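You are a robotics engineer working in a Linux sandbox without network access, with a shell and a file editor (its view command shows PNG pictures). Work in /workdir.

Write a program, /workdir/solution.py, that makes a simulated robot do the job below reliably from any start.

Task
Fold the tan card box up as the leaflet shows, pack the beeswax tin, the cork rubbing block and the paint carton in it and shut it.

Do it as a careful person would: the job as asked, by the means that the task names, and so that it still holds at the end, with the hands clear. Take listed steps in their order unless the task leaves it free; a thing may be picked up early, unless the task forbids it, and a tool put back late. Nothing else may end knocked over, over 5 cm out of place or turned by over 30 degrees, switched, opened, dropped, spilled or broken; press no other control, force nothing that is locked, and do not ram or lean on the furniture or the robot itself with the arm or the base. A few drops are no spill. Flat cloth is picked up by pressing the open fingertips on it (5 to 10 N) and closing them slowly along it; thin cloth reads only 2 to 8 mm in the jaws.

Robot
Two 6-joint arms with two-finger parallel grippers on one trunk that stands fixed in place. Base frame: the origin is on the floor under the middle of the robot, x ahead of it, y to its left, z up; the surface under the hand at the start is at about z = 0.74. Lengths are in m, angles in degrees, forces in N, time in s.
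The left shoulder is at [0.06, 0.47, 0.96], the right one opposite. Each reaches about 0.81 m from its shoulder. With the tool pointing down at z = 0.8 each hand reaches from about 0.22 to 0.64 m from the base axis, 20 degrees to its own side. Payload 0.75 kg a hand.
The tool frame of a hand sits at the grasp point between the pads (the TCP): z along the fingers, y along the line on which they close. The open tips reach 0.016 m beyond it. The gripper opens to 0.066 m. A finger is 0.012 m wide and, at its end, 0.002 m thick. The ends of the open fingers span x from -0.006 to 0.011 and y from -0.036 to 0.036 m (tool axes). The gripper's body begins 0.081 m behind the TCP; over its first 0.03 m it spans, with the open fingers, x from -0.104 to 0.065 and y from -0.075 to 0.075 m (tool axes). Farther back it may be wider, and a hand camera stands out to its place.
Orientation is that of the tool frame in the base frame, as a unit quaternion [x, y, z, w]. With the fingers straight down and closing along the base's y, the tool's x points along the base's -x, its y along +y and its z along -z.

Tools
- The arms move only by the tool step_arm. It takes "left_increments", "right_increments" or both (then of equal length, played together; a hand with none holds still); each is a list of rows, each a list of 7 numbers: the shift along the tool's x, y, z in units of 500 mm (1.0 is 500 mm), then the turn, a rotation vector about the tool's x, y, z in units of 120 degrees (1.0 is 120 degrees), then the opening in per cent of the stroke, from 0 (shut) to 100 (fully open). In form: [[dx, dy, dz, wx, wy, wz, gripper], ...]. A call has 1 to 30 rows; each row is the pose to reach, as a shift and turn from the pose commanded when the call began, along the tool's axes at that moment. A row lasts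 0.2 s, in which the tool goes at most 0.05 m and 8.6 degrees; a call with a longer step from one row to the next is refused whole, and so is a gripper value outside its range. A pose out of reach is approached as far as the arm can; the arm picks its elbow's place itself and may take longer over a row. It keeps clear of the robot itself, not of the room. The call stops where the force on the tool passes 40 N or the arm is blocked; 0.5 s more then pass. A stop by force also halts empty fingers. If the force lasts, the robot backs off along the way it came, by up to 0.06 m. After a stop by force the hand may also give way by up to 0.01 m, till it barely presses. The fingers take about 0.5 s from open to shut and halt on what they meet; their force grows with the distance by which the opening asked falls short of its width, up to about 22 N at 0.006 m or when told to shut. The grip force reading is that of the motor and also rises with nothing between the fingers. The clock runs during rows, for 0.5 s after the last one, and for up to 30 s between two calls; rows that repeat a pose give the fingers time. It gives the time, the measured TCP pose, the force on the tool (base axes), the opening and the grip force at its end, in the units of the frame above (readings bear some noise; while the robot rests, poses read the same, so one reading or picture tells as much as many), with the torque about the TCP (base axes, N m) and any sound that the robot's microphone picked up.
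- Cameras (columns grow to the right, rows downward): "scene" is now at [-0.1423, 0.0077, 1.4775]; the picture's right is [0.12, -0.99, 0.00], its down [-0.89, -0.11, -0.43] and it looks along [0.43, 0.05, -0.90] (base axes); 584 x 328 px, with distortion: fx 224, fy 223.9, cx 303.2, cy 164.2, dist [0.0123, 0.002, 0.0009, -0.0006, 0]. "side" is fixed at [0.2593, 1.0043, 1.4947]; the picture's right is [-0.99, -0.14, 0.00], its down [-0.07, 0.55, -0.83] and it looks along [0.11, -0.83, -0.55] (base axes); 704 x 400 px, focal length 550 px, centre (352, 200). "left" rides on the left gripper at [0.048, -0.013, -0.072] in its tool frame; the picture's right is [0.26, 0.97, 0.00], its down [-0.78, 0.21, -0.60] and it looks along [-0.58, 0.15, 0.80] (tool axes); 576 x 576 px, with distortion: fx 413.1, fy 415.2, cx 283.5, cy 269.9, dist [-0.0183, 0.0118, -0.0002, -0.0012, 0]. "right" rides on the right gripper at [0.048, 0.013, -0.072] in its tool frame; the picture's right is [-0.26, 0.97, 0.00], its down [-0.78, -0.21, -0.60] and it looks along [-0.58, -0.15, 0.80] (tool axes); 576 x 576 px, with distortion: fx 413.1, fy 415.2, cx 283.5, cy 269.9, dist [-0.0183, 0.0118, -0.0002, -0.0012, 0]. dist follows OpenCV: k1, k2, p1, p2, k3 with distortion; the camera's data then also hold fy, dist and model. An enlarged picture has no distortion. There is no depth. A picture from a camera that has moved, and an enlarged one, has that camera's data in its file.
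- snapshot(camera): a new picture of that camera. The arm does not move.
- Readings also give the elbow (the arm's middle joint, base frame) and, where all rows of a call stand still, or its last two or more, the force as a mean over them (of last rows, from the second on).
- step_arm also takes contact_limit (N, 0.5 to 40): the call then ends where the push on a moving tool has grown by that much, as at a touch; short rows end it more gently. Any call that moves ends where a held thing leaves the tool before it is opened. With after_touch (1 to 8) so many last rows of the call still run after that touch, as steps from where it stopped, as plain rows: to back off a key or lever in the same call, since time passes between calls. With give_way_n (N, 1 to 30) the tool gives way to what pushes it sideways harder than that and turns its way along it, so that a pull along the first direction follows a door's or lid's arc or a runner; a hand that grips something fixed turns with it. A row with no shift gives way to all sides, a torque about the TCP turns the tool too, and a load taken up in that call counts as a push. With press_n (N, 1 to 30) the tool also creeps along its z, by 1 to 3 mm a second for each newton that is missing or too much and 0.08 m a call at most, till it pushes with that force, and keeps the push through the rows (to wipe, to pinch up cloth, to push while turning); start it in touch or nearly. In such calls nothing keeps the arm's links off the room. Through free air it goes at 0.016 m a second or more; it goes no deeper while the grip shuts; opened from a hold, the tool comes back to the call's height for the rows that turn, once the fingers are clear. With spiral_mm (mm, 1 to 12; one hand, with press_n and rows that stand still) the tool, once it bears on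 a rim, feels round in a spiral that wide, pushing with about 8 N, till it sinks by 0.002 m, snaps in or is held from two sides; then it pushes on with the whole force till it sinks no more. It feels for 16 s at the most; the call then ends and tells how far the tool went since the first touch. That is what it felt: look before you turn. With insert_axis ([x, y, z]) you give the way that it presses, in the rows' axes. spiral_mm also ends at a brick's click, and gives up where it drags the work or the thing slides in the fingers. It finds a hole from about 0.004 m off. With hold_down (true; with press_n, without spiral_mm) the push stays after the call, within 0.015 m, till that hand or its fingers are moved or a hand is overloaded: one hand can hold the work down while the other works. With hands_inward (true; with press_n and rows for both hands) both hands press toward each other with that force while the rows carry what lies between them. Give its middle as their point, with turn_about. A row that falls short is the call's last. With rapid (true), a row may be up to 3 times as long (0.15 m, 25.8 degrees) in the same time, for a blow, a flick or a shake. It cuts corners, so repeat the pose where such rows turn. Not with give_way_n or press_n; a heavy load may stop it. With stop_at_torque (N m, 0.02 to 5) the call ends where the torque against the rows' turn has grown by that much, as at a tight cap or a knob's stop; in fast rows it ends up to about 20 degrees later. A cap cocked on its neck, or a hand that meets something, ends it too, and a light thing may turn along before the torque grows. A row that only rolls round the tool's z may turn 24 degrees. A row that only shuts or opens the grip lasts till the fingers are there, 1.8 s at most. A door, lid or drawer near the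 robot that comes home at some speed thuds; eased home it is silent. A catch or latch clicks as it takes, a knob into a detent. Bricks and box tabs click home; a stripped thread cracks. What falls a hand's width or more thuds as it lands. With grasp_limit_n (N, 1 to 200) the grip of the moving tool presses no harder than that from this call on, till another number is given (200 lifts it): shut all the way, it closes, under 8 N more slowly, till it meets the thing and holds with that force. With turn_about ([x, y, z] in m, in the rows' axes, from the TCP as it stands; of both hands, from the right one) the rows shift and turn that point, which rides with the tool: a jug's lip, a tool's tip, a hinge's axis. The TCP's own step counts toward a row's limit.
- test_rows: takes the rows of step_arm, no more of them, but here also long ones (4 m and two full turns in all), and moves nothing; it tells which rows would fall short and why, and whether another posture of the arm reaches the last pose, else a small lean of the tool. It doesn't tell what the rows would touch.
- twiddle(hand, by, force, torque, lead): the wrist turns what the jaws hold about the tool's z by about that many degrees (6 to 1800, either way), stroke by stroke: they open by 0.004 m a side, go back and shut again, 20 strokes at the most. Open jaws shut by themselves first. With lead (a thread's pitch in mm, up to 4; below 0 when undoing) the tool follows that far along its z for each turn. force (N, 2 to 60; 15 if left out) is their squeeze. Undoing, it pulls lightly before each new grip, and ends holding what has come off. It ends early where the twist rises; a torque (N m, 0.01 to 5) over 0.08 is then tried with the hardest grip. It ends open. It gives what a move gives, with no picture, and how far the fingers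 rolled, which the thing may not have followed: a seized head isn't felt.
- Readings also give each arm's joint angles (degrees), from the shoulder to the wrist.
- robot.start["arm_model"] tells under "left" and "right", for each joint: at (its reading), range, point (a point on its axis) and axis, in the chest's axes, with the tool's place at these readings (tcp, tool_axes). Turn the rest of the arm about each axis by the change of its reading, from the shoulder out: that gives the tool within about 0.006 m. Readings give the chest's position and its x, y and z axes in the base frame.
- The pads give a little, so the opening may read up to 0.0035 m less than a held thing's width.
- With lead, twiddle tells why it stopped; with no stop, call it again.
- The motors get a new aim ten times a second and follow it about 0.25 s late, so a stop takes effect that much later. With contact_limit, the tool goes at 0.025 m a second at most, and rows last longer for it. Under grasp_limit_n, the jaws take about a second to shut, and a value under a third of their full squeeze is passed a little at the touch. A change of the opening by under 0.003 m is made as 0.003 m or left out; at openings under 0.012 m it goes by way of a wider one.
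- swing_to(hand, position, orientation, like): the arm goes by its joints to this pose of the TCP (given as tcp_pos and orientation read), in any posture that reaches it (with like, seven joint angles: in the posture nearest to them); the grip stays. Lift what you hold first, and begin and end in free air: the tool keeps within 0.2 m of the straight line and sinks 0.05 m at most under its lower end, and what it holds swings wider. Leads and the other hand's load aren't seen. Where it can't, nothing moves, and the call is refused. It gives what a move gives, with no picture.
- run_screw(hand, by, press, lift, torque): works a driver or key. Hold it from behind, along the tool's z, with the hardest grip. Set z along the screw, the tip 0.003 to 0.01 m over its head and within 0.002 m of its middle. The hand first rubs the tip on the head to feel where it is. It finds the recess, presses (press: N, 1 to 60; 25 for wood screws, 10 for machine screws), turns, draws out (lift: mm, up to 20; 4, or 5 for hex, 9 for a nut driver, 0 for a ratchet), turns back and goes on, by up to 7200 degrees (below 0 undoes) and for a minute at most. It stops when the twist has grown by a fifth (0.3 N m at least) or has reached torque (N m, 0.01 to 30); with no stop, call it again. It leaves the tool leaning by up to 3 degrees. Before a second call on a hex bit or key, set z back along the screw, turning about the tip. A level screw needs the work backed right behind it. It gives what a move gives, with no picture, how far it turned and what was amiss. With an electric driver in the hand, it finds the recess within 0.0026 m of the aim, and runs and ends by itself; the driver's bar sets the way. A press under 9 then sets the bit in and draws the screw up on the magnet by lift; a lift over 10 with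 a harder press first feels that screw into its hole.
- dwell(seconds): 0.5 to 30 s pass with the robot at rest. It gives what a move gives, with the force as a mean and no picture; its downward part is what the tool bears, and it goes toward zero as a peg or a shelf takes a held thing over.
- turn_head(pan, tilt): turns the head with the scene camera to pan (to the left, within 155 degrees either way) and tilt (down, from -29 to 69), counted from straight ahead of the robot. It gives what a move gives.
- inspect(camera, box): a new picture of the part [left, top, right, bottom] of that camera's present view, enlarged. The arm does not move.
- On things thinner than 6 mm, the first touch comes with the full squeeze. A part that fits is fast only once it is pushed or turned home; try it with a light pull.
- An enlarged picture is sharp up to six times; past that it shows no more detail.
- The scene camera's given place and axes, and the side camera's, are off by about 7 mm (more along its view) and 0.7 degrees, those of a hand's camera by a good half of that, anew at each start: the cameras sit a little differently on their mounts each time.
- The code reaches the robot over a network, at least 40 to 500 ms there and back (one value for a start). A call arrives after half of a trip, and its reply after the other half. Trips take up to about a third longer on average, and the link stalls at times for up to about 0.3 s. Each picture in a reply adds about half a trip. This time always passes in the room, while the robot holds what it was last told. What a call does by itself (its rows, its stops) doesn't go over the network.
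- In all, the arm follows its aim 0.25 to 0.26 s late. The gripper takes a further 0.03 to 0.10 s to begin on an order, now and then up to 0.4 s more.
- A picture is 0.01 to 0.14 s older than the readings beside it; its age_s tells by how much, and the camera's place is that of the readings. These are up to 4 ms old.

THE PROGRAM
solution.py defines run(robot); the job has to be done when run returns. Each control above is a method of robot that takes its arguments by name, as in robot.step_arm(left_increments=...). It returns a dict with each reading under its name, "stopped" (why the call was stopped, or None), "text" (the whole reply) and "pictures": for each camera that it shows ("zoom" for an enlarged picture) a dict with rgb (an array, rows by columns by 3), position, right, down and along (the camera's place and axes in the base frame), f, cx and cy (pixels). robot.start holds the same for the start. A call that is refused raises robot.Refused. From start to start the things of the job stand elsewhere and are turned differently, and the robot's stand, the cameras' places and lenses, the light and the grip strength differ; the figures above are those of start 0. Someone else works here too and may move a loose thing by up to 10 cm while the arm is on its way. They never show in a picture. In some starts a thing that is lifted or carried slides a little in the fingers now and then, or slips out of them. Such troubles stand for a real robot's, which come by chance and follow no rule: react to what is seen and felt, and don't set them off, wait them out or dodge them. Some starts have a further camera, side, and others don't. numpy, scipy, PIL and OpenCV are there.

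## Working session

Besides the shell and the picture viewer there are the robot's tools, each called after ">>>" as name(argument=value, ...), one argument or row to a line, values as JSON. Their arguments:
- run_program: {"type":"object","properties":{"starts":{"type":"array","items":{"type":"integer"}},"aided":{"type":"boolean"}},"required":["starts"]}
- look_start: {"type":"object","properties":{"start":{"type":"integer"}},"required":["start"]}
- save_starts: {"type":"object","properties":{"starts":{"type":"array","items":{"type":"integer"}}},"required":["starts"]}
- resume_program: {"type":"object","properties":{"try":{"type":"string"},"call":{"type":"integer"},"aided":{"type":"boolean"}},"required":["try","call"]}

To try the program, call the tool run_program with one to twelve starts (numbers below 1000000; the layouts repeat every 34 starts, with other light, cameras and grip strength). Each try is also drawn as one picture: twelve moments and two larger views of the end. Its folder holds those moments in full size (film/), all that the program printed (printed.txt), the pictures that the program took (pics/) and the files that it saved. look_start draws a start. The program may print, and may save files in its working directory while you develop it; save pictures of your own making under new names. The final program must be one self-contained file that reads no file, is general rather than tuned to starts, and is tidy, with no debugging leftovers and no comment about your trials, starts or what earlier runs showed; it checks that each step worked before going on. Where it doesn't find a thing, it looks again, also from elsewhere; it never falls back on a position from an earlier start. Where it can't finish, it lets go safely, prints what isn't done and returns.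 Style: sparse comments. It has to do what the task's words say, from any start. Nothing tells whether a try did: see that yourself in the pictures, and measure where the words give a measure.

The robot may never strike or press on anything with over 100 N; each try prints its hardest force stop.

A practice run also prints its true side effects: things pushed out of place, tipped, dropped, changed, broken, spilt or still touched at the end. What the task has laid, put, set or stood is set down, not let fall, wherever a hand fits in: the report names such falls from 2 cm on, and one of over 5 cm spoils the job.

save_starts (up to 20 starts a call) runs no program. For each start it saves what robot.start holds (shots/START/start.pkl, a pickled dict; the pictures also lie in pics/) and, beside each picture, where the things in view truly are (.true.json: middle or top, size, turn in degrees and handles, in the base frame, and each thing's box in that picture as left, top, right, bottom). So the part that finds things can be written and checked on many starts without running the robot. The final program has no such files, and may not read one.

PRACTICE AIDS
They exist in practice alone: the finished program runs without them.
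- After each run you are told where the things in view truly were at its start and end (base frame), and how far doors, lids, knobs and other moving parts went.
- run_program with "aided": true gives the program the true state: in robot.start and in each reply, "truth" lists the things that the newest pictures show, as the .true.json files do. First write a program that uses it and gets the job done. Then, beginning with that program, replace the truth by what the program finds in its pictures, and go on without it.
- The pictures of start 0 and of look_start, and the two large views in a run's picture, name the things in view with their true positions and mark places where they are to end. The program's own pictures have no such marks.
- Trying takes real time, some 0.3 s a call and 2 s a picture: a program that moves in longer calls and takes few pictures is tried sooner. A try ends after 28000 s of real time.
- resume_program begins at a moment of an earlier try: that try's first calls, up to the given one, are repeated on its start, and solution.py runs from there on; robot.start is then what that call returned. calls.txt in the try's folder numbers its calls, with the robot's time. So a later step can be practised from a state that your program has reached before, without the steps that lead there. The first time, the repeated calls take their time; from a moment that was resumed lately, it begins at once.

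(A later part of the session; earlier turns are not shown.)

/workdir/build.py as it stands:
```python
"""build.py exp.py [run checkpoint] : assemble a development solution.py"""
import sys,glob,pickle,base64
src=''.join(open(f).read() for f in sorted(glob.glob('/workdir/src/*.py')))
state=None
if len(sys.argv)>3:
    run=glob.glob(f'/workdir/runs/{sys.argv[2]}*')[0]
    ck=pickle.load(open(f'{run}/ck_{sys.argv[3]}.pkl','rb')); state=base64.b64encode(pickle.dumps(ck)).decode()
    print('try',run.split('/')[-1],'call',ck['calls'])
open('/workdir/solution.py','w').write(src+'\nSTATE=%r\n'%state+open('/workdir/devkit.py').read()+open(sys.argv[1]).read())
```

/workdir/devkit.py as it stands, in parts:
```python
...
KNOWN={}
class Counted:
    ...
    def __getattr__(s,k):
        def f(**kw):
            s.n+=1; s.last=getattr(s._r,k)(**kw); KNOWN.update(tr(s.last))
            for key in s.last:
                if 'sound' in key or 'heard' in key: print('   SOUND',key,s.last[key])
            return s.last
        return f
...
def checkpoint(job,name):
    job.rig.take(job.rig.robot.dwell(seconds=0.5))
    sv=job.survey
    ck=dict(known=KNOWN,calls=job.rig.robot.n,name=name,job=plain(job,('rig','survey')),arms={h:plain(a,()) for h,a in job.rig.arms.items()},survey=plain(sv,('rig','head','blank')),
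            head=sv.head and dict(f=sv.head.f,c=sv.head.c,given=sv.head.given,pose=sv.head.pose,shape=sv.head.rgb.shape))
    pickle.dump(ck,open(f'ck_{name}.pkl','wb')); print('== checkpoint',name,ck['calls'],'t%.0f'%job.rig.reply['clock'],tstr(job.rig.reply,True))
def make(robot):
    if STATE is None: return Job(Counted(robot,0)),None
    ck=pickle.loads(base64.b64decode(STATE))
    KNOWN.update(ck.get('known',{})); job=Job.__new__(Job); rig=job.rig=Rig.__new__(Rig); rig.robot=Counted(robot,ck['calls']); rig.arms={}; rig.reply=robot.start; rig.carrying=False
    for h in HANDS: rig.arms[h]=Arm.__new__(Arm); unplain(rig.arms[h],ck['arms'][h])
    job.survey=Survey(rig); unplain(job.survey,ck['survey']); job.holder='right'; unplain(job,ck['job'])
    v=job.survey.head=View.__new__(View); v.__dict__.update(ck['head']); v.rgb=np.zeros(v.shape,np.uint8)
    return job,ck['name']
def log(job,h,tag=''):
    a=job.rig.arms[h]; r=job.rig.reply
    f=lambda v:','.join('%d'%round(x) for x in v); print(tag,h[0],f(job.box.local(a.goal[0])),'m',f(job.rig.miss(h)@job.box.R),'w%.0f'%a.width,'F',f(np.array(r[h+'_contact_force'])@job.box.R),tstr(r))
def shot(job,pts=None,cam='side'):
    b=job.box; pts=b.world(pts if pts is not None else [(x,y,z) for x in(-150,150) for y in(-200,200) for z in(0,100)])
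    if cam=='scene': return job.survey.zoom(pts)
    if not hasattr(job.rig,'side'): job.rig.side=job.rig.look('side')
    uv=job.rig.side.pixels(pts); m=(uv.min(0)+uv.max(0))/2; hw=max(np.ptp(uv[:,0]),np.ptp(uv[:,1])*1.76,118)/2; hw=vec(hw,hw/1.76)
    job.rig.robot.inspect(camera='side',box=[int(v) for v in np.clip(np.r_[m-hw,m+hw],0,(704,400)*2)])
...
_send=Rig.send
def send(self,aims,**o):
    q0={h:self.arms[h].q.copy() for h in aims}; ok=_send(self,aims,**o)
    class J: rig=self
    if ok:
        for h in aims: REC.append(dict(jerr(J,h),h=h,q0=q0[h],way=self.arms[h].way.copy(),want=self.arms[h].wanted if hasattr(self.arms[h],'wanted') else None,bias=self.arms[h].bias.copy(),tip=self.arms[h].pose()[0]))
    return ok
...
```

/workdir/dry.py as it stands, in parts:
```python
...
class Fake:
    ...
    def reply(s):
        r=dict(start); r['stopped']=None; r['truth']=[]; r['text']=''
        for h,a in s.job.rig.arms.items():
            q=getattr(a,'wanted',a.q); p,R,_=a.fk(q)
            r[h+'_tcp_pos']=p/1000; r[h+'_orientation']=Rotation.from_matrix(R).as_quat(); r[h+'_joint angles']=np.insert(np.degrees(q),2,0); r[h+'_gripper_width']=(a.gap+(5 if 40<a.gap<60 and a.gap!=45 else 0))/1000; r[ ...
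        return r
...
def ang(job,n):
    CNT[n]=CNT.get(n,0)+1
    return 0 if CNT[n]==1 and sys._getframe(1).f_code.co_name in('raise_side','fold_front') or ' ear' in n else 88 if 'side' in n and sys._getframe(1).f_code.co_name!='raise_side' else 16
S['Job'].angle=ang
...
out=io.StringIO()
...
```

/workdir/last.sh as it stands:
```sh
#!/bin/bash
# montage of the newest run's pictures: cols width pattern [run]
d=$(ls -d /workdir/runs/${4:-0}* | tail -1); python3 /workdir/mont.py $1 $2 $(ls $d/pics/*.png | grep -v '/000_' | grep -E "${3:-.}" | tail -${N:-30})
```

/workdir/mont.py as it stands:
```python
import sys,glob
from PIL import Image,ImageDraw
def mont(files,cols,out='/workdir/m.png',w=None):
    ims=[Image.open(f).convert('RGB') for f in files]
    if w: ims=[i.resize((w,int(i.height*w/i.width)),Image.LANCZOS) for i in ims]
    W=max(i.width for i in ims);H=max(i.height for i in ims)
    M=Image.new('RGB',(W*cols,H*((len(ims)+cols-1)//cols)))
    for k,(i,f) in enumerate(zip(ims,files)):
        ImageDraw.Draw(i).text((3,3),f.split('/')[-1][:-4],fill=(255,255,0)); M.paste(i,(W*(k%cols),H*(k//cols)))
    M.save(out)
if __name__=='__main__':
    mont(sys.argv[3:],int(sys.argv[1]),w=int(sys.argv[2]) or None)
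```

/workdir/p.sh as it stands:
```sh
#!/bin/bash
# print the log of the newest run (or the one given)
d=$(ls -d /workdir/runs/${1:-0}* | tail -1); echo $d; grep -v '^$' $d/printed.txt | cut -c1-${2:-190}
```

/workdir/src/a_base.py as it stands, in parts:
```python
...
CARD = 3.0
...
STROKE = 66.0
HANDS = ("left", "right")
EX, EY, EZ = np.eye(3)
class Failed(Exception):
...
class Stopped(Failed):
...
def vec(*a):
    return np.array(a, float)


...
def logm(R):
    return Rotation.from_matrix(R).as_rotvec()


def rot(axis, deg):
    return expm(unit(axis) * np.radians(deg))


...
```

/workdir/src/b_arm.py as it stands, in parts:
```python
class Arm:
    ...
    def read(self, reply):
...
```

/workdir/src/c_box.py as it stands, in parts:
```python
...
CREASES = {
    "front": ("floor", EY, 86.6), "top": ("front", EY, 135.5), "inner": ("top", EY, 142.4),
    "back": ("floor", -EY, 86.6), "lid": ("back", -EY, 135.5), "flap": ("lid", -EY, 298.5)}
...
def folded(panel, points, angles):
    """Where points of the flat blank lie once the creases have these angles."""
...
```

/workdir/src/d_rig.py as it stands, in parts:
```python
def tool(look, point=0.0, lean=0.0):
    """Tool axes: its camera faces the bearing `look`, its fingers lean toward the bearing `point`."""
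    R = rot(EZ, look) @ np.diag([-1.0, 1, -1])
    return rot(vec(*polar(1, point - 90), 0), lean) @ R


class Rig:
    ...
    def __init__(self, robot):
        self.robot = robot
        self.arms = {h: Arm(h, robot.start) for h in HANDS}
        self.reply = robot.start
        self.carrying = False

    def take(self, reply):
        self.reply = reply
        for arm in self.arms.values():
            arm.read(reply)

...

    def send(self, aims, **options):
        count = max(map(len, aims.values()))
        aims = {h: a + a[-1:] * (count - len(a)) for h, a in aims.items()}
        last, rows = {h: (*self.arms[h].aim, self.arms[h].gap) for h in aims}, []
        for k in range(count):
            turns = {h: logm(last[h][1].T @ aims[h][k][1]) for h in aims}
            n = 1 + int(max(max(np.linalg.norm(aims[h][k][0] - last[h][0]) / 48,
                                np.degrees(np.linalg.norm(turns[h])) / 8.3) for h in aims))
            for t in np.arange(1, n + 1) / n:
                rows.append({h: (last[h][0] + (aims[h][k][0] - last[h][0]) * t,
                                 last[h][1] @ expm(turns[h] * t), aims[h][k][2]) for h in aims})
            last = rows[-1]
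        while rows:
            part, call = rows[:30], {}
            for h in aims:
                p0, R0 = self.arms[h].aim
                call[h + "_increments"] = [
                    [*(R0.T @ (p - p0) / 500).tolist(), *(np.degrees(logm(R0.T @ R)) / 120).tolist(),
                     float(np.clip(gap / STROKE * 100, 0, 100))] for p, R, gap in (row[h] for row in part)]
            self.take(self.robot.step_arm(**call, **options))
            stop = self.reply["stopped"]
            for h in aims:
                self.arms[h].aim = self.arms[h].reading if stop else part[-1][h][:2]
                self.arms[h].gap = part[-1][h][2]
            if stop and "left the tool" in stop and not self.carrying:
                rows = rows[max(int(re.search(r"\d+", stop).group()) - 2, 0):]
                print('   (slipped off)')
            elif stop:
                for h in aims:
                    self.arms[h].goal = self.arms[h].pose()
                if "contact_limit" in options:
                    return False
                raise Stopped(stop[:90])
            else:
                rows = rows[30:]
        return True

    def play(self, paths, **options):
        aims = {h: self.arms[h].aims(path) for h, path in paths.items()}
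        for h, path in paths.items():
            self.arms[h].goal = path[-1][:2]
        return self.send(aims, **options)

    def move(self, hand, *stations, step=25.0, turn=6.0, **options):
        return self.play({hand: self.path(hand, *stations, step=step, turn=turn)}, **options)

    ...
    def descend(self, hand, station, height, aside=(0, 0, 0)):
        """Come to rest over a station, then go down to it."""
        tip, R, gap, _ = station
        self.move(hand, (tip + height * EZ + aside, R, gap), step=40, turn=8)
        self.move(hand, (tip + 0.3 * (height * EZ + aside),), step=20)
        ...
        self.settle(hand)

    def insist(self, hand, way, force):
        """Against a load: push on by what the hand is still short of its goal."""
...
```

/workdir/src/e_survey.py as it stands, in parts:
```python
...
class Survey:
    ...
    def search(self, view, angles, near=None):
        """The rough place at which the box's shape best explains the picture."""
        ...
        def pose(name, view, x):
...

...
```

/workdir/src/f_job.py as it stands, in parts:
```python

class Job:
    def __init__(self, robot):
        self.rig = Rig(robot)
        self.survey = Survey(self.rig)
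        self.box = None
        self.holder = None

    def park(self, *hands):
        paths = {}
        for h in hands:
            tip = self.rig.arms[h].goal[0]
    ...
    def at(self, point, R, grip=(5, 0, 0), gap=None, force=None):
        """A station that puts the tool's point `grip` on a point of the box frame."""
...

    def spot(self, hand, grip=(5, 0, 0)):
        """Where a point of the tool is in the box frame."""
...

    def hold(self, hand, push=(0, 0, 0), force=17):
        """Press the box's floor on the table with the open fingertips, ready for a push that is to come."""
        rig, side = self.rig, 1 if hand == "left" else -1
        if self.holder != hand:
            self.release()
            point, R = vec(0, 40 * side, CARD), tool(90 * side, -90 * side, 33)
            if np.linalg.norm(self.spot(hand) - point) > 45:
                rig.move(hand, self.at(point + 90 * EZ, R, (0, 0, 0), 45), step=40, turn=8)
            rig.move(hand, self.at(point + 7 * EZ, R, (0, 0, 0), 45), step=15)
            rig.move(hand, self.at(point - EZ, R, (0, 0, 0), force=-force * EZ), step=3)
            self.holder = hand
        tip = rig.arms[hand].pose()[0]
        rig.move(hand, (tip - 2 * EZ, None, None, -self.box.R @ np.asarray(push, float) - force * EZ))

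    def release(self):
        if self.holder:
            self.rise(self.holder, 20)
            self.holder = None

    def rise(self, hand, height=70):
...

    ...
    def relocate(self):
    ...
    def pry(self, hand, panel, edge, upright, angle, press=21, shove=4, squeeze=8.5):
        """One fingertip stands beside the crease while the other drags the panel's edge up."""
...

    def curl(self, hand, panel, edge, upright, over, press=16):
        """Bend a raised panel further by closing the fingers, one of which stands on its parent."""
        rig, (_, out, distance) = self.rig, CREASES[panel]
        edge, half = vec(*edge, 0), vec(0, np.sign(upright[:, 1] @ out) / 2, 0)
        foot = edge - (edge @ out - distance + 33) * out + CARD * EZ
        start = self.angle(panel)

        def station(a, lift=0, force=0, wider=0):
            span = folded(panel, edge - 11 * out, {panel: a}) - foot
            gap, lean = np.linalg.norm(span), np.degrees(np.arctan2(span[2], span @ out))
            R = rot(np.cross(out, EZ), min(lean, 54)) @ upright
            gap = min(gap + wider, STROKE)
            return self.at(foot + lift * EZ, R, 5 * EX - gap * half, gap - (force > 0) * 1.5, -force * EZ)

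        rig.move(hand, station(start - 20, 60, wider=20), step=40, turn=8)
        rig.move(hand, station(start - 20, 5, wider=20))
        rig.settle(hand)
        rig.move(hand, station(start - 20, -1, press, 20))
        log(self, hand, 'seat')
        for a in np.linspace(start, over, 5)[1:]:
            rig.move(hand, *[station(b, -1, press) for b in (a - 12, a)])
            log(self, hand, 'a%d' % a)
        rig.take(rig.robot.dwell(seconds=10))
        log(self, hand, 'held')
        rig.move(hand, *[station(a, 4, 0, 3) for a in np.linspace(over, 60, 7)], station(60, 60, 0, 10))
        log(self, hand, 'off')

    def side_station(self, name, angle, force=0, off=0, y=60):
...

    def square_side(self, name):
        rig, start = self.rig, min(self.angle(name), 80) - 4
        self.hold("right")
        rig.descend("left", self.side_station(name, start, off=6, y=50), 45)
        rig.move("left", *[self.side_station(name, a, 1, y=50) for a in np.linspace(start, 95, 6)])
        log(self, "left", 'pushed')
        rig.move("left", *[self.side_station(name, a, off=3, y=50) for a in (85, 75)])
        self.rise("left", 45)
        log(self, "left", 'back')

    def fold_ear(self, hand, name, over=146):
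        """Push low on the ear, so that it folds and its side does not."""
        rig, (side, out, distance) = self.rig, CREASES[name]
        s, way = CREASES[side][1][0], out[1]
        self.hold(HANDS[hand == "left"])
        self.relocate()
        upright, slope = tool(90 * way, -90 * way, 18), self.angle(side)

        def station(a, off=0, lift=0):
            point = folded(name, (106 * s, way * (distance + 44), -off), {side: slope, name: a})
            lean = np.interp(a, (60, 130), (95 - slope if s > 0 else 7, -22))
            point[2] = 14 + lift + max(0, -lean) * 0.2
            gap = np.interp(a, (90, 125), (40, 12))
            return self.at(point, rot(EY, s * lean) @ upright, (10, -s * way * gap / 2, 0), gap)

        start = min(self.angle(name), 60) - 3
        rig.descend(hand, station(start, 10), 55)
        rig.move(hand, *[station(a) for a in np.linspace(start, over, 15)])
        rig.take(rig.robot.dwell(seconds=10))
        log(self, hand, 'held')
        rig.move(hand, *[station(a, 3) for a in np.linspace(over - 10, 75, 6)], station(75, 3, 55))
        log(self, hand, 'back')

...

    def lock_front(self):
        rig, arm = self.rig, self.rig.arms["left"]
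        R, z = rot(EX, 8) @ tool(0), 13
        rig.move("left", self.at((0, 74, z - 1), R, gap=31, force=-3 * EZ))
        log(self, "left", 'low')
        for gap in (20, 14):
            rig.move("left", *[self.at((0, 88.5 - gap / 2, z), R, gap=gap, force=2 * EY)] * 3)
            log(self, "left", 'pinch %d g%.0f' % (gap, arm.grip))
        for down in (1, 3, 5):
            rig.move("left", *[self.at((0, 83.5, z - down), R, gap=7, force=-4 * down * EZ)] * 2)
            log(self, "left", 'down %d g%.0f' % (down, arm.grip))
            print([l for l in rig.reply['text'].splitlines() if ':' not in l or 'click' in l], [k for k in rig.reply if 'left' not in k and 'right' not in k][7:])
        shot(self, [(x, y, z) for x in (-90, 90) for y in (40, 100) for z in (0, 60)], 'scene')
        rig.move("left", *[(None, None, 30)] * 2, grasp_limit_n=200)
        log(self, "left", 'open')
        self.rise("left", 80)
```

>>> resume_program(
  try="044_start7",
  call=210,
  aided=true,
)

```text
start 7: the program ran to its end; ended at 389 s after 15 calls; force stops 0; side effects: kit is still touched; picture: runs/046_start7/film.png
truly, at the start (base frame, m): tan card box middle [0.382, -0.002, 0.741], turned -179.0 degrees; beeswax tin middle [0.594, -0.267, 0.75], turned 9.0 degrees; tan card box inside top [0.382, -0.004, 0.743], turned -179.0 degrees; cork rubbing block middle [0.614, -0.112, 0.75], turned 108.0 degrees; paint carton middle [0.589, 0.057, 0.75], turned -151.0 degrees; tan card box front wall middle [0.38, 0.109, 0.741], turned to -0.0 degrees (shut 90.0, open 0.0); tan card box wall top middle [0.38, 0.137, 0.741], turned to -0.0 degrees (shut 90.0, open 0.0); tan card box right front ear middle [0.264, 0.108, 0.741], turned to -0.0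 degrees (shut 90.0, open 0.0); tan card box right side middle [0.266, -0.005, 0.741], turned to 0.0 degrees (shut 90.0, open 0.0); tan card box inner wall middle [0.379, 0.164, 0.741], turned to -0.0 degrees (shut 90.0, open 0.0); tan card box left front ear middle [0.496, 0.112, 0.741], turned to -0.0 degrees (shut 90.0, open 0.0); tan card box left side middle [0.499, 0.0, 0.741], turned to 0.0 degrees (shut 90.0, open 0.0); tan card box back wall middle [0.385, -0.114, 0.741], turned to -0.0 degrees (shut 90.0, open 0.0); tan card box right lid wing middle [0.281, -0.225, 0.741], turned to 0.0 degrees (shut 90.0, open 0.0); tan card box right back ear middle [0.269, -0.115, 0.741], turned to 0.0 degrees (shut 90.0, open 0.0); tan card box lid middle [0.387, -0.22, 0.741], turned to 0.0 degrees (shut 90.0, open 0.0)
truly, at the end (base frame, m): tan card box middle [0.374, 0.046, 0.741], turned -180.0 degrees; beeswax tin middle [0.594, -0.267, 0.75], turned 9.0 degrees; tan card box inside top [0.374, 0.044, 0.743], turned -180.0 degrees; cork rubbing block middle [0.614, -0.112, 0.75], turned 108.0 degrees; paint carton middle [0.589, 0.057, 0.75], turned -151.0 degrees; tan card box back wall middle [0.375, -0.065, 0.742], turned to 0.2 degrees (shut 90.0, open 0.0); tan card box right side middle [0.282, 0.045, 0.766], turned to 88.7 degrees (shut 90.0, open 0.0); tan card box left side middle [0.466, 0.047, 0.766], turned to 88.7 degrees (shut 90.0, open 0.0); tan card box left back ear middle [0.472, -0.064, 0.766], turned to -9.7 degrees (shut 90.0, open 0.0); tan card box right back ear middle [0.277, -0.065, 0.766], turned to -12.3 degrees (shut 90.0, open 0.0); tan card box inner wall middle [0.374, 0.126, 0.768], turned to 100.9 degrees (shut 90.0, open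 0.0); tan card box front wall middle [0.374, 0.133, 0.766], turned to 89.5 degrees (shut 90.0, open 0.0); tan card box wall top middle [0.374, 0.129, 0.791], turned to 78.1 degrees (shut 90.0, open 0.0); tan card box right front ear middle [0.311, 0.129, 0.767], turned to 89.6 degrees (shut 90.0, open 0.0); tan card box left front ear middle [0.436, 0.13, 0.767], turned to 89.6 degrees (shut 90.0, open 0.0); tan card box lid middle [0.376, -0.171, 0.742], turned to -0.2 degrees (shut 90.0, open 0.0)
truly, parts that move: tan card box front wall turns from 90 (shut) to 0 (open) degrees: -0 at the start, -0 to 90.5 on the way, 89.5 at the end; tan card box wall top turns from 90 (shut) to 0 (open) degrees: -0 at the start, -0 to 98 on the way, 78.1 at the end; tan card box right front ear turns from 90 (shut) to 0 (open) degrees: -0 at the start, -0 to 90 on the way, 89.6 at the end; tan card box right side turns from 90 (shut) to 0 (open) degrees: 0 at the start, 0 to 90.3 on the way, 88.7 at the end; tan card box inner wall turns from 90 (shut) to 0 (open) degrees: -0 at the start, -0 to 108.7 on the way, 100.9 at the end; tan card box left front ear turns from 90 (shut) to 0 (open) degrees: -0 at the start, -0 to 89.6 on the way, 89.6 at the end; tan card box left side turns from 90 (shut) to 0 (open) degrees: 0 at the start, 0 to 90.5 on the way, 88.7 at the end; tan card box back wall turns from 90 (shut) to 0 (open) degrees: -0 at the start, -0 to 0.2 on the way, 0.2 at the end
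low l 5,74,12 m 1,0,1 w31 F -6,7,6 box=373,46,741,1 LS=90 RS=90 LBE=-10 RBE=-12 FW=90 WT=98 IW=56
pinch 20 g10 l 5,79,13 m 2,-1,0 w22 F 1,-4,-6 box=374,46,742,1 LS=89 RS=89 WT=82 IW=82
   (slipped off)
pinch 14 g8 l 5,82,13 m 3,1,1 w12 F 2,-5,-4 LS=88 RS=88 WT=70 IW=107
down 1 g17 l 5,84,12 m 3,0,2 w10 F 6,-5,9 box=374,46,741,0 WT=71 IW=109
[] ['pictures']
down 3 g17 l 5,84,10 m 3,0,4 w10 F 3,-3,18 WT=74 IW=106
[] ['pictures']
down 5 g17 l 5,84,8 m 3,0,5 w9 F 1,0,20 LS=89 RS=89 WT=77 IW=103
[] ['pictures']
open l 5,84,8 m 1,2,-3 w30 F -5,5,5 RFE=90 WT=78 IW=101
== checkpoint front 225 t389 box=374,46,741,0 LS=89 RS=89 LFE=90 RFE=90 LBE=-10 RBE=-12 FW=90 WT=78 IW=101
```

```bash
cd /workdir && ./p.sh 0 300
```

```text
/workdir/runs/046_start7
low l 5,74,12 m 1,0,1 w31 F -6,7,6 box=373,46,741,1 LS=90 RS=90 LBE=-10 RBE=-12 FW=90 WT=98 IW=56
pinch 20 g10 l 5,79,13 m 2,-1,0 w22 F 1,-4,-6 box=374,46,742,1 LS=89 RS=89 WT=82 IW=82
   (slipped off)
pinch 14 g8 l 5,82,13 m 3,1,1 w12 F 2,-5,-4 LS=88 RS=88 WT=70 IW=107
down 1 g17 l 5,84,12 m 3,0,2 w10 F 6,-5,9 box=374,46,741,0 WT=71 IW=109
[] ['pictures']
down 3 g17 l 5,84,10 m 3,0,4 w10 F 3,-3,18 WT=74 IW=106
[] ['pictures']
down 5 g17 l 5,84,8 m 3,0,5 w9 F 1,0,20 LS=89 RS=89 WT=77 IW=103
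[] ['pictures']
open l 5,84,8 m 1,2,-3 w30 F -5,5,5 RFE=90 WT=78 IW=101
== checkpoint front 225 t389 box=374,46,741,0 LS=89 RS=89 LFE=90 RFE=90 LBE=-10 RBE=-12 FW=90 WT=78 IW=101
```

```bash
cd /workdir && cat >> src/f_job.py <<'E'

    def seat_front(self):
        rig = self.rig
        self.release()
        self.relocate()
        R = tool(90, -90, 8)
        rig.descend("left", self.at((0, 81.5, 60), R, gap=50), 40)
        for f in (5, 10, 15, 20, 25, 30):
            rig.move("left", self.at((0, 81.5, 51.5), R, force=-f * EZ), step=3)
            log(self, "left", 'press %d' % f)
        self.rise("left", 50)
        log(self, "left", 'off')
E
cat > exp.py <<'E'
def experiment(job,at):
    job.seat_front(); job.park('left'); job.relocate(); shot(job); checkpoint(job,'front')
E
python3 - <<'E'
p='/workdir/devkit.py'; s=open(p).read()
s=s.replace("""            for key in s.last:
                if 'sound' in key or 'heard' in key: print('   SOUND',key,s.last[key])
""","""            for l in s.last.get('text','').splitlines():
                if any(w in l for w in('sound','heard','click','thud','microphone')): print('   SOUND',l[:150],[key for key in s.last if 'sound' in key or 'heard' in key])
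""")
open(p,'w').write(s)
E
python3 build.py exp.py 046 front && python3 dry.py 7
```

```text
try 046_start7 call 225
dry ok, 8 lines
```

>>> resume_program(
  try="046_start7",
  call=225,
  aided=true,
)

```text
start 7: the program ran to its end; ended at 412 s after 20 calls; force stops 0; side effects: none; picture: runs/047_start7/film.png
truly, at the start (base frame, m): tan card box middle [0.382, -0.002, 0.741], turned -179.0 degrees; beeswax tin middle [0.594, -0.267, 0.75], turned 9.0 degrees; tan card box inside top [0.382, -0.004, 0.743], turned -179.0 degrees; cork rubbing block middle [0.614, -0.112, 0.75], turned 108.0 degrees; paint carton middle [0.589, 0.057, 0.75], turned -151.0 degrees; tan card box front wall middle [0.38, 0.109, 0.741], turned to -0.0 degrees (shut 90.0, open 0.0); tan card box wall top middle [0.38, 0.137, 0.741], turned to -0.0 degrees (shut 90.0, open 0.0); tan card box right front ear middle [0.264, 0.108, 0.741], turned to -0.0 degrees (shut 90.0, open 0.0); tan card box right side middle [0.266, -0.005, 0.741], turned to 0.0 degrees (shut 90.0, open 0.0); tan card box inner wall middle [0.379, 0.164, 0.741], turned to -0.0 degrees (shut 90.0, open 0.0); tan card box left front ear middle [0.496, 0.112, 0.741], turned to -0.0 degrees (shut 90.0, open 0.0); tan card box left side middle [0.499, 0.0, 0.741], turned to 0.0 degrees (shut 90.0, open 0.0); tan card box back wall middle [0.385, -0.114, 0.741], turned to -0.0 degrees (shut 90.0, open 0.0); tan card box right lid wing middle [0.281, -0.225, 0.741], turned to 0.0 degrees (shut 90.0, open 0.0); tan card box right back ear middle [0.269, -0.115, 0.741], turned to 0.0 degrees (shut 90.0, open 0.0); tan card box lid middle [0.387, -0.22, 0.741], turned to 0.0 degrees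 (shut 90.0, open 0.0)
truly, at the end (base frame, m): tan card box middle [0.374, 0.047, 0.742], turned -179.0 degrees; beeswax tin middle [0.594, -0.267, 0.75], turned 9.0 degrees; tan card box inside top [0.374, 0.045, 0.743], turned -179.0 degrees; cork rubbing block middle [0.614, -0.112, 0.75], turned 108.0 degrees; paint carton middle [0.589, 0.057, 0.75], turned -151.0 degrees; tan card box back wall middle [0.375, -0.065, 0.742], turned to -0.1 degrees (shut 90.0, open 0.0); tan card box left side middle [0.466, 0.047, 0.766], turned to 88.9 degrees (shut 90.0, open 0.0); tan card box left back ear middle [0.471, -0.063, 0.766], turned to -9.7 degrees (shut 90.0, open 0.0); tan card box right side middle [0.282, 0.046, 0.766], turned to 88.9 degrees (shut 90.0, open 0.0); tan card box right back ear middle [0.277, -0.064, 0.766], turned to -12.3 degrees (shut 90.0, open 0.0); tan card box wall top middle [0.373, 0.13, 0.791], turned to 83.6 degrees (shut 90.0, open 0.0); tan card box inner wall middle [0.373, 0.126, 0.767], turned to 95.5 degrees (shut 90.0, open 0.0); tan card box front wall middle [0.373, 0.133, 0.766], turned to 89.4 degrees (shut 90.0, open 0.0); tan card box right front ear middle [0.31, 0.129, 0.767], turned to 89.6 degrees (shut 90.0, open 0.0); tan card box lid middle [0.376, -0.171, 0.741], turned to 0.1 degrees (shut 90.0, open 0.0); tan card box left lid wing middle [0.482, -0.173, 0.742], turned to 0.0 degrees (shut 90.0, open 0.0)
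truly, parts that move: tan card box front wall turns from 90 (shut) to 0 (open) degrees: -0 at the start, -0 to 90.5 on the way, 89.4 at the end; tan card box wall top turns from 90 (shut) to 0 (open) degrees: -0 at the start, -0 to 98 on the way, 83.6 at the end; tan card box right front ear turns from 90 (shut) to 0 (open) degrees: -0 at the start, -0 to 89.6 on the way, 89.6 at the end; tan card box right side turns from 90 (shut) to 0 (open) degrees: 0 at the start, 0 to 90.3 on the way, 88.9 at the end; tan card box inner wall turns from 90 (shut) to 0 (open) degrees: -0 at the start, -0 to 108.7 on the way, 95.5 at the end; tan card box left front ear turns from 90 (shut) to 0 (open) degrees: -0 at the start, -0 to -0 on the way, -0 at the end; tan card box left side turns from 90 (shut) to 0 (open) degrees: 0 at the start, 0 to 90.5 on the way, 88.9 at the end; tan card box back wall turns from 90 (shut) to 0 (open) degrees: -0 at the start, -0.6 to 0.2 on the way, -0.1 at the end
    box=374,46,741,0 LS=89 RS=89 LBE=-10 RBE=-12 FW=90 WT=78 IW=101
   SOUND heard: click, click ['heard']
press 5 l 0,86,51 m 1,-1,2 w51 F 1,0,11 WT=81 IW=98
press 10 l 0,86,51 m 1,-1,2 w50 F -2,4,10 box=374,46,742,0
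press 15 l 0,86,51 m 1,-1,2 w50 F 2,-1,13 
press 20 l 0,86,51 m 1,-1,2 w50 F 2,-2,17 
press 25 l 0,86,51 m 1,-1,2 w50 F 3,-1,22 WT=82 IW=97
press 30 l 0,86,51 m 1,0,2 w50 F 6,-3,32 WT=84 IW=96 BW=-1
off l 1,86,102 m 0,0,-2 w51 F -1,2,-6 box=374,47,742,1 FW=89 BW=0
== checkpoint front 245 t412 box=374,47,742,1 LS=89 RS=89 LBE=-10 RBE=-12 FW=89 WT=84 IW=96
```

```bash
cd /workdir && ./p.sh 0 300; N=1 ./last.sh 1 900 zoom
```

```text
/workdir/runs/047_start7
    box=374,46,741,0 LS=89 RS=89 LBE=-10 RBE=-12 FW=90 WT=78 IW=101
   SOUND heard: click, click ['heard']
press 5 l 0,86,51 m 1,-1,2 w51 F 1,0,11 WT=81 IW=98
press 10 l 0,86,51 m 1,-1,2 w50 F -2,4,10 box=374,46,742,0
press 15 l 0,86,51 m 1,-1,2 w50 F 2,-1,13 
press 20 l 0,86,51 m 1,-1,2 w50 F 2,-2,17 
press 25 l 0,86,51 m 1,-1,2 w50 F 3,-1,22 WT=82 IW=97
press 30 l 0,86,51 m 1,0,2 w50 F 6,-3,32 WT=84 IW=96 BW=-1
off l 1,86,102 m 0,0,-2 w51 F -1,2,-6 box=374,47,742,1 FW=89 BW=0
== checkpoint front 245 t412 box=374,47,742,1 LS=89 RS=89 LBE=-10 RBE=-12 FW=89 WT=84 IW=96
```

View /workdir/m.png

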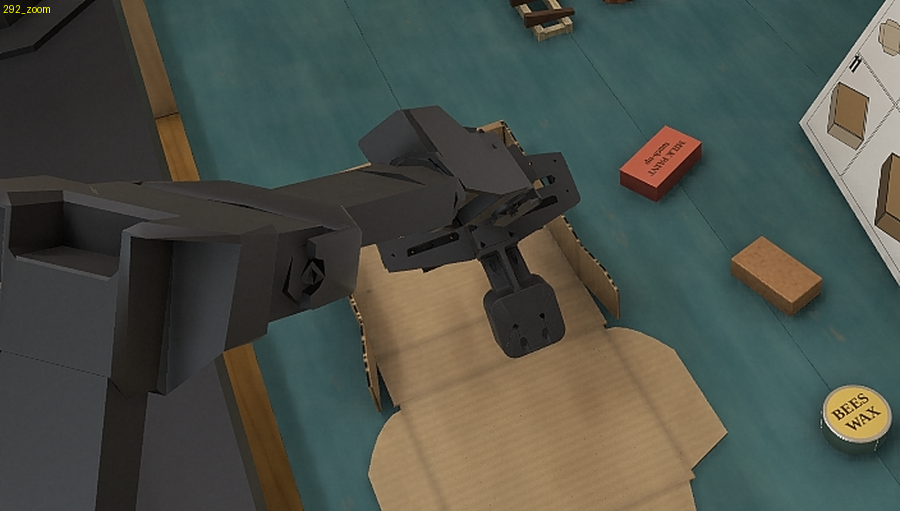

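```bash
cd /workdir && python3 - <<'E'
p='src/f_job.py'; s=open(p).read()
# generic sweep
old=s[s.index("    def curl("):s.index("    def square_side(")]
new='''    def sweep_station(self, name, angle, force=0, off=0):
        """The outer finger's pad under a panel's edge, later its tip on the panel's face."""
        (hand, edge, look, _), out = LIFTS[name], CREASES[name][1]
        edge, axis = vec(*edge, -off), np.cross(out, EZ)
        lean = np.interp(angle, (25, 60), (4, 16)) if out[0] < 0 else 16
        if angle < 84 - lean:
            corner = folded(name, edge, {name: angle})
            point = corner - min(12, max(corner[2] - 1, 0)) * (rot(axis, -lean - 6) @ EZ) + off * out
        else:
            point = folded(name, edge - 12 * out, {name: angle})
        R = rot(axis, -lean) @ tool(look, -look, 15 * (look != 0))
        push = rot(axis, angle) @ (EZ - out * (angle < 45)) * force
        return self.at(point, R, (5 * (look == 0), np.sign(R[:, 1] @ out) * STROKE / 2, 0), STROKE, push)

    def raise_panel(self, name):
        rig, (hand, edge, look, over), (parent, out, _) = self.rig, LIFTS[name], CREASES[name]
        for _ in range(3):
            if self.angle(name) > 7:
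                break
            self.pry(hand, name, edge, tool(look), 40)
        else:
            raise Failed("the %s doesn't lift" % name)
        self.hold(other(hand), -3 * out, y=-162 if parent == "lid" else None)
        self.relocate()
        start = self.angle(name)
        rig.descend(hand, self.sweep_station(name, start, off=4), 45)
        for part in np.array_split(np.linspace(start, over, 14), 3):
            rig.move(hand, *[self.sweep_station(name, a, 4) for a in part])
            log(self, hand, 'a%d' % part[-1])
        rig.insist(hand, self.box.R @ rot(np.cross(out, EZ), over) @ EZ, 4)
        rig.take(rig.robot.dwell(seconds=12 if over > 130 else 2))
        log(self, hand, 'held')
        rig.move(hand, *[self.sweep_station(name, a, off=3) for a in np.linspace(over - 10, 0.5 * over - 3, 8)])
        self.rise(hand, 40)
        log(self, hand, 'back')

'''
s=s.replace(old,new)
s=s.replace('self.side_station(name, start, off=6, y=50)','self.sweep_station(name, start, off=6)').replace('self.side_station(name, a, 1, y=50)','self.sweep_station(name, a, 1)').replace('self.side_station(name, a, off=3, y=50)','self.sweep_station(name, a, off=3)')
s=s.replace('''

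class Job:''','''

# For the panels that are raised off the table: the hand, the point of the edge that it takes,
# the bearing of its camera, and how far the panel is bent so that it springs back to its place.
LIFTS = {
    "near side": ("left", (-140.3, 60), 90, 146), "far side": ("left", (140.3, 60), 90, 146),
    "near wing": ("right", (-127.7, -250), -90, 150), "far wing": ("right", (127.7, -250), -90, 150),
    "flap": ("right", (0, -337.5), 0, 110)}


def other(hand):
    return HANDS[hand == "left"]


class Job:''')
old=s[s.index("    def hold("):s.index("    def release(")]
new='''    def hold(self, hand, push=(0, 0, 0), force=17, y=None):
        """Press the box on the table with the open fingertips, ready for a push that is to come."""
        rig, side = self.rig, 1 if hand == "left" else -1
        y = (12 if side > 0 else -40) if y is None else y
        point, R = vec(0, y, CARD), tool(90 * side, -90 * side, 33)
        if self.holder != hand or np.linalg.norm(self.spot(hand) - point) > 45:
            self.release()
            if np.linalg.norm(self.spot(hand) - point) > 45:
                self.rise(hand, max(90 - self.spot(hand)[2], 5))
                rig.move(hand, self.at(point + 90 * EZ, R, (0, 0, 0), 45), step=40, turn=8)
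            rig.move(hand, self.at(point + 7 * EZ, R, (0, 0, 0), 45), step=15)
            rig.move(hand, self.at(point - EZ, R, (0, 0, 0), force=-force * EZ), step=3)
            self.holder = hand
        tip = rig.arms[hand].pose()[0]
        rig.move(hand, (tip - 2 * EZ, None, None, -self.box.R @ np.asarray(push, float) - force * EZ))

'''
s=s.replace(old,new)
s=s.replace('self.hold(HANDS[hand == "left"])','self.hold(other(hand))')
open(p,'w').write(s)
E
sed -i "s/in('raise_side','fold_front')/in('raise_panel','fold_front')/; s/co_name!='raise_side'/co_name!='raise_panel'/" dry.py
cat > exp.py <<'E'
def experiment(job,at):
    if at=='front':
        job.park('right')
        job.fold_ear('right','near back ear'); job.fold_ear('right','far back ear'); job.release(); job.park(*HANDS); job.relocate(); checkpoint(job,'backears'); at='backears'
    if at=='backears':
        for n in ('near wing','far wing','flap'):
            job.raise_panel(n); job.release(); job.rise('left',70); job.park(*HANDS); job.relocate(); checkpoint(job,n.replace(' ',''))
        shot(job)
E
python3 build.py exp.py 047 front && python3 dry.py 7
```

```text
try 047_start7 call 245
Traceback (most recent call last):
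  File "solution.py", line 925, in run
    try: experiment(job,at)
         ~~~~~~~~~~^^^^^^^^
  File "solution.py", line 967, in experiment
    job.fold_ear('right','near back ear'); job.fold_ear('right','far back ear'); job.release(); job.park(*HANDS); job.relocate(); checkpoint(job,'backears'); at='backears'
    ~~~~~~~~~~~~^^^^^^^^^^^^^^^^^^^^^^^^^
  File "solution.py", line 788, in fold_ear
    self.hold(other(hand))
              ^^^^^
NameError: name 'other' is not defined. Did you mean: 'over'?
```

```bash
cd /workdir && head -c 100 src/f_job.py | cat -A | head -3; python3 - <<'E'
p='src/f_job.py'; s=open(p).read()
s=s.replace('''
class Job:''','''
# For the panels that are raised off the table: the hand, the point of the edge that it takes,
# the bearing of its camera, and how far the panel is bent so that it springs back to its place.
LIFTS = {
    "near side": ("left", (-140.3, 60), 90, 146), "far side": ("left", (140.3, 60), 90, 146),
    "near wing": ("right", (-127.7, -250), -90, 150), "far wing": ("right", (127.7, -250), -90, 150),
    "flap": ("right", (0, -337.5), 0, 110)}


def other(hand):
    return HANDS[hand == "left"]


class Job:''',1)
open(p,'w').write(s)
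E
python3 build.py exp.py 047 front && python3 dry.py 7
```

```text
$
class Job:$
    def __init__(self, robot):$
try 047_start7 call 245
dry ok, 23 lines
```

>>> resume_program(
  try="047_start7",
  call=245,
  aided=true,
)

```text
start 7: the program ran to its end; ended at 552 s after 73 calls; force stops 0; side effects: none; picture: runs/048_start7/film.png
truly, at the start (base frame, m): tan card box middle [0.382, -0.002, 0.741], turned -179.0 degrees; beeswax tin middle [0.594, -0.267, 0.75], turned 9.0 degrees; tan card box inside top [0.382, -0.004, 0.743], turned -179.0 degrees; cork rubbing block middle [0.614, -0.112, 0.75], turned 108.0 degrees; paint carton middle [0.589, 0.057, 0.75], turned -151.0 degrees; tan card box front wall middle [0.38, 0.109, 0.741], turned to -0.0 degrees (shut 90.0, open 0.0); tan card box wall top middle [0.38, 0.137, 0.741], turned to -0.0 degrees (shut 90.0, open 0.0); tan card box right front ear middle [0.264, 0.108, 0.741], turned to -0.0 degrees (shut 90.0, open 0.0); tan card box right side middle [0.266, -0.005, 0.741], turned to 0.0 degrees (shut 90.0, open 0.0); tan card box inner wall middle [0.379, 0.164, 0.741], turned to -0.0 degrees (shut 90.0, open 0.0); tan card box left front ear middle [0.496, 0.112, 0.741], turned to -0.0 degrees (shut 90.0, open 0.0); tan card box left side middle [0.499, 0.0, 0.741], turned to 0.0 degrees (shut 90.0, open 0.0); tan card box back wall middle [0.385, -0.114, 0.741], turned to -0.0 degrees (shut 90.0, open 0.0); tan card box right lid wing middle [0.281, -0.225, 0.741], turned to 0.0 degrees (shut 90.0, open 0.0); tan card box right back ear middle [0.269, -0.115, 0.741], turned to 0.0 degrees (shut 90.0, open 0.0); tan card box lid middle [0.387, -0.22, 0.741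], turned to 0.0 degrees (shut 90.0, open 0.0)
truly, at the end (base frame, m): tan card box middle [0.374, 0.046, 0.741], turned -179.0 degrees; beeswax tin middle [0.594, -0.267, 0.75], turned 9.0 degrees; tan card box inside top [0.374, 0.044, 0.743], turned -179.0 degrees; cork rubbing block middle [0.614, -0.112, 0.75], turned 108.0 degrees; paint carton middle [0.589, 0.057, 0.75], turned -151.0 degrees; tan card box right lid wing middle [0.27, -0.176, 0.742], turned to 0.1 degrees (shut 90.0, open 0.0); tan card box lid middle [0.376, -0.172, 0.741], turned to -0.0 degrees (shut 90.0, open 0.0); tan card box lid flap middle [0.377, -0.273, 0.742], turned to 0.0 degrees (shut 90.0, open 0.0); tan card box right back ear middle [0.31, -0.04, 0.767], turned to 85.8 degrees (shut 90.0, open 0.0); tan card box back wall middle [0.375, -0.066, 0.741], turned to 0.0 degrees (shut 90.0, open 0.0); tan card box left lid wing middle [0.482, -0.174, 0.742], turned to 0.0 degrees (shut 90.0, open 0.0); tan card box left back ear middle [0.439, -0.034, 0.767], turned to 95.8 degrees (shut 90.0, open 0.0); tan card box right side middle [0.282, 0.045, 0.766], turned to 88.9 degrees (shut 90.0, open 0.0); tan card box left side middle [0.466, 0.047, 0.766], turned to 88.9 degrees (shut 90.0, open 0.0); tan card box wall top middle [0.373, 0.129, 0.791], turned to 83.6 degrees (shut 90.0, open 0.0); tapered walnut key middle [0.582, 0.395, 0.757], turned -90.0 degrees
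truly, parts that move: tan card box front wall turns from 90 (shut) to 0 (open) degrees: -0 at the start, -0 to 89.6 on the way, 89.4 at the end; tan card box wall top turns from 90 (shut) to 0 (open) degrees: -0 at the start, -0 to 83.6 on the way, 83.6 at the end; tan card box right front ear turns from 90 (shut) to 0 (open) degrees: -0 at the start, -0 to -0 on the way, -0 at the end; tan card box right side turns from 90 (shut) to 0 (open) degrees: 0 at the start, 0 to 88.9 on the way, 88.9 at the end; tan card box inner wall turns from 90 (shut) to 0 (open) degrees: -0 at the start, -0 to 100.9 on the way, 95.5 at the end; tan card box left front ear turns from 90 (shut) to 0 (open) degrees: -0 at the start, -0 to -0 on the way, -0 at the end; tan card box left side turns from 90 (shut) to 0 (open) degrees: 0 at the start, 0 to 88.9 on the way, 88.9 at the end; tan card box back wall turns from 90 (shut) to 0 (open) degrees: -0 at the start, -0.6 to 0.2 on the way, 0 at the end
    box=374,46,741,1 LS=89 RS=89 LBE=-10 RBE=-12 FW=89 WT=84 IW=96
held r -62,-57,13 m 8,10,19 w11 F -2,-4,2 RBE=144
back r -30,-109,66 m 4,7,20 w40 F -1,-1,-7 RBE=86
held r 62,-57,13 m 7,7,19 w13 F -4,-6,1 box=374,45,741,1 LBE=161
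back r 30,-109,66 m 6,6,20 w40 F -2,-1,-6 LBE=96
    box=374,46,741,1
== checkpoint backears 276 t482 box=374,46,741,1 FW=89 WT=84
up from 48 ff0 r -95,-255,22 m 6,0,2 w33 F -7,-5,4 
up from 48 ff0 r -96,-256,23 m 7,1,1 w33 F -8,-6,2 
up from 48 ff0 r -97,-258,23 m 7,0,1 w33 F -8,-5,3 
FAILED the near wing doesn't lift ['experiment:982', 'raise_panel:771']
```

```bash
cd /workdir && ./p.sh 0 300
```

```text
/workdir/runs/048_start7
    box=374,46,741,1 LS=89 RS=89 LBE=-10 RBE=-12 FW=89 WT=84 IW=96
held r -62,-57,13 m 8,10,19 w11 F -2,-4,2 RBE=144
back r -30,-109,66 m 4,7,20 w40 F -1,-1,-7 RBE=86
held r 62,-57,13 m 7,7,19 w13 F -4,-6,1 box=374,45,741,1 LBE=161
back r 30,-109,66 m 6,6,20 w40 F -2,-1,-6 LBE=96
    box=374,46,741,1
== checkpoint backears 276 t482 box=374,46,741,1 FW=89 WT=84
up from 48 ff0 r -95,-255,22 m 6,0,2 w33 F -7,-5,4 
up from 48 ff0 r -96,-256,23 m 7,1,1 w33 F -8,-6,2 
up from 48 ff0 r -97,-258,23 m 7,0,1 w33 F -8,-5,3 
FAILED the near wing doesn't lift ['experiment:982', 'raise_panel:771'] 
```

```bash
cd /workdir && python3 - <<'E'
p='src/d_rig.py'; s=open(p).read()
old=s[s.index("        while rows:"):s.index("    def play(")]
new='''        while rows:
            part, call = rows[:30], {}
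            for h in part[0]:
                p0, R0 = self.arms[h].aim
                call[h + "_increments"] = [
                    [*(R0.T @ (p - p0) / 500).tolist(), *(np.degrees(logm(R0.T @ R)) / 120).tolist(),
                     float(np.clip(gap / STROKE * 100, 0, 100))] for p, R, gap in (row[h] for row in part)]
                self.arms[h].aim, self.arms[h].gap = part[-1][h][:2], part[-1][h][2]
            self.take(self.robot.step_arm(**call, **options))
            stop = self.reply["stopped"]
            if not stop:
                rows = rows[30:]
                continue
            # A stop sets the commanded poses of both hands to their measured ones.
            before = {h: (*arm.aim, arm.gap) for h, arm in self.arms.items()}
            for arm in self.arms.values():
                arm.aim = arm.reading
            if "left the tool" not in stop or self.carrying:
                for arm in self.arms.values():
                    arm.goal = arm.pose()
                raise Stopped(stop[:90])
            print('   (slipped off)')
            rows = [{**before, **row} for row in rows[max(int(re.search(r"\\d+", stop).group()) - 2, 0):]]
            rows = self.rows({h: [row[h] for row in rows] for h in HANDS})

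'''
s=s.replace(old,new)
s=s.replace('''    def send(self, aims, **options):
        count''','''    def rows(self, aims):
        """The hands' aims side by side, in steps that are short enough for a row."""
        count''')
s=s.replace('''            last = rows[-1]
        while rows:''','''            last = rows[-1]
        return rows

    def send(self, aims, **options):
        rows = self.rows(aims)
        while rows:''')
s=s.replace("        return self.send(aims, **options)","        self.send(aims, **options)").replace("        return self.play({hand","        self.play({hand")
s=s.replace('''        self.reply = reply
''','''        self.reply = reply
        self.clicks += str(reply.get("heard")).count("click")
''')
s=s.replace("        self.carrying = False\n","        self.carrying = False\n        self.clicks = 0\n")
open(p,'w').write(s)
p='devkit.py'; s=open(p).read()
s=s.replace("rig.carrying=False","rig.carrying=False; rig.clicks=ck.get('clicks',0)").replace("ck=dict(known=KNOWN,","ck=dict(known=KNOWN,clicks=job.rig.clicks,")
s=s.replace("ok=_send(self,aims,**o)\n","_send(self,aims,**o); ok=True\n")
s=s.replace("print('   SOUND',l[:150],[key for key in s.last if 'sound' in key or 'heard' in key])","print('   ',l[:150])")
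open(p,'w').write(s)
p='src/f_job.py'; s=open(p).read()
old=s[s.index("    def lock_front("):]
new='''    def lock_front(self):
        """Pinch the inner wall against the front wall, low down, and draw its tabs into the slots."""
        rig, R = self.rig, rot(EX, 8) @ tool(0)
        rig.move("left", self.at((0, 74, 12), R, gap=31, force=-3 * EZ))
        for gap in (20, 14):
            rig.move("left", *[self.at((0, 88.5 - gap / 2, 13), R, gap=gap, force=2 * EY)] * 3)
        log(self, "left", 'pinch')
        rig.move("left", *[self.at((0, 83.5, 13 - d), R, gap=7, force=-4 * d * EZ) for d in (1, 1, 2, 3, 4, 5, 6, 6)])
        log(self, "left", 'down')
        rig.move("left", *[(None, None, 30)] * 2)
        self.rise("left", 80)
        self.seat_front()

    def seat_front(self):
        rig, R = self.rig, tool(90, -90, 8)
        self.release()
        self.relocate()
        rig.descend("left", self.at((0, 83, 60), R, (0, 0, 0), 50), 30)
        rig.move("left", *[self.at((0, 83, 51.5), R, (0, 0, 0), force=-f * EZ) for f in (5, 12, 20, 27, 27)], step=4)
        log(self, "left", 'pressed')
        self.rise("left", 50)
'''
s=s.replace(old,new)
open(p,'w').write(s)
E
cat > exp.py <<'E'
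def experiment(job,at):
    if at=='pinch':
        job.lock_front(); job.park(*HANDS); job.relocate(); checkpoint(job,'front'); at='front'
    if at=='front':
        job.fold_ear('right','near back ear'); job.fold_ear('right','far back ear'); job.release(); job.park(*HANDS); job.relocate(); checkpoint(job,'backears'); at='backears'
    if at=='backears':
        for n in ('near wing','far wing','flap'):
            job.raise_panel(n); job.release(); job.rise('left',70); job.park(*HANDS); job.relocate(); checkpoint(job,n.replace(' ',''))
        shot(job)
E
python3 build.py exp.py 044 pinch && python3 dry.py 7
```

```text
try 044_start7 call 210
dry ok, 27 lines
```

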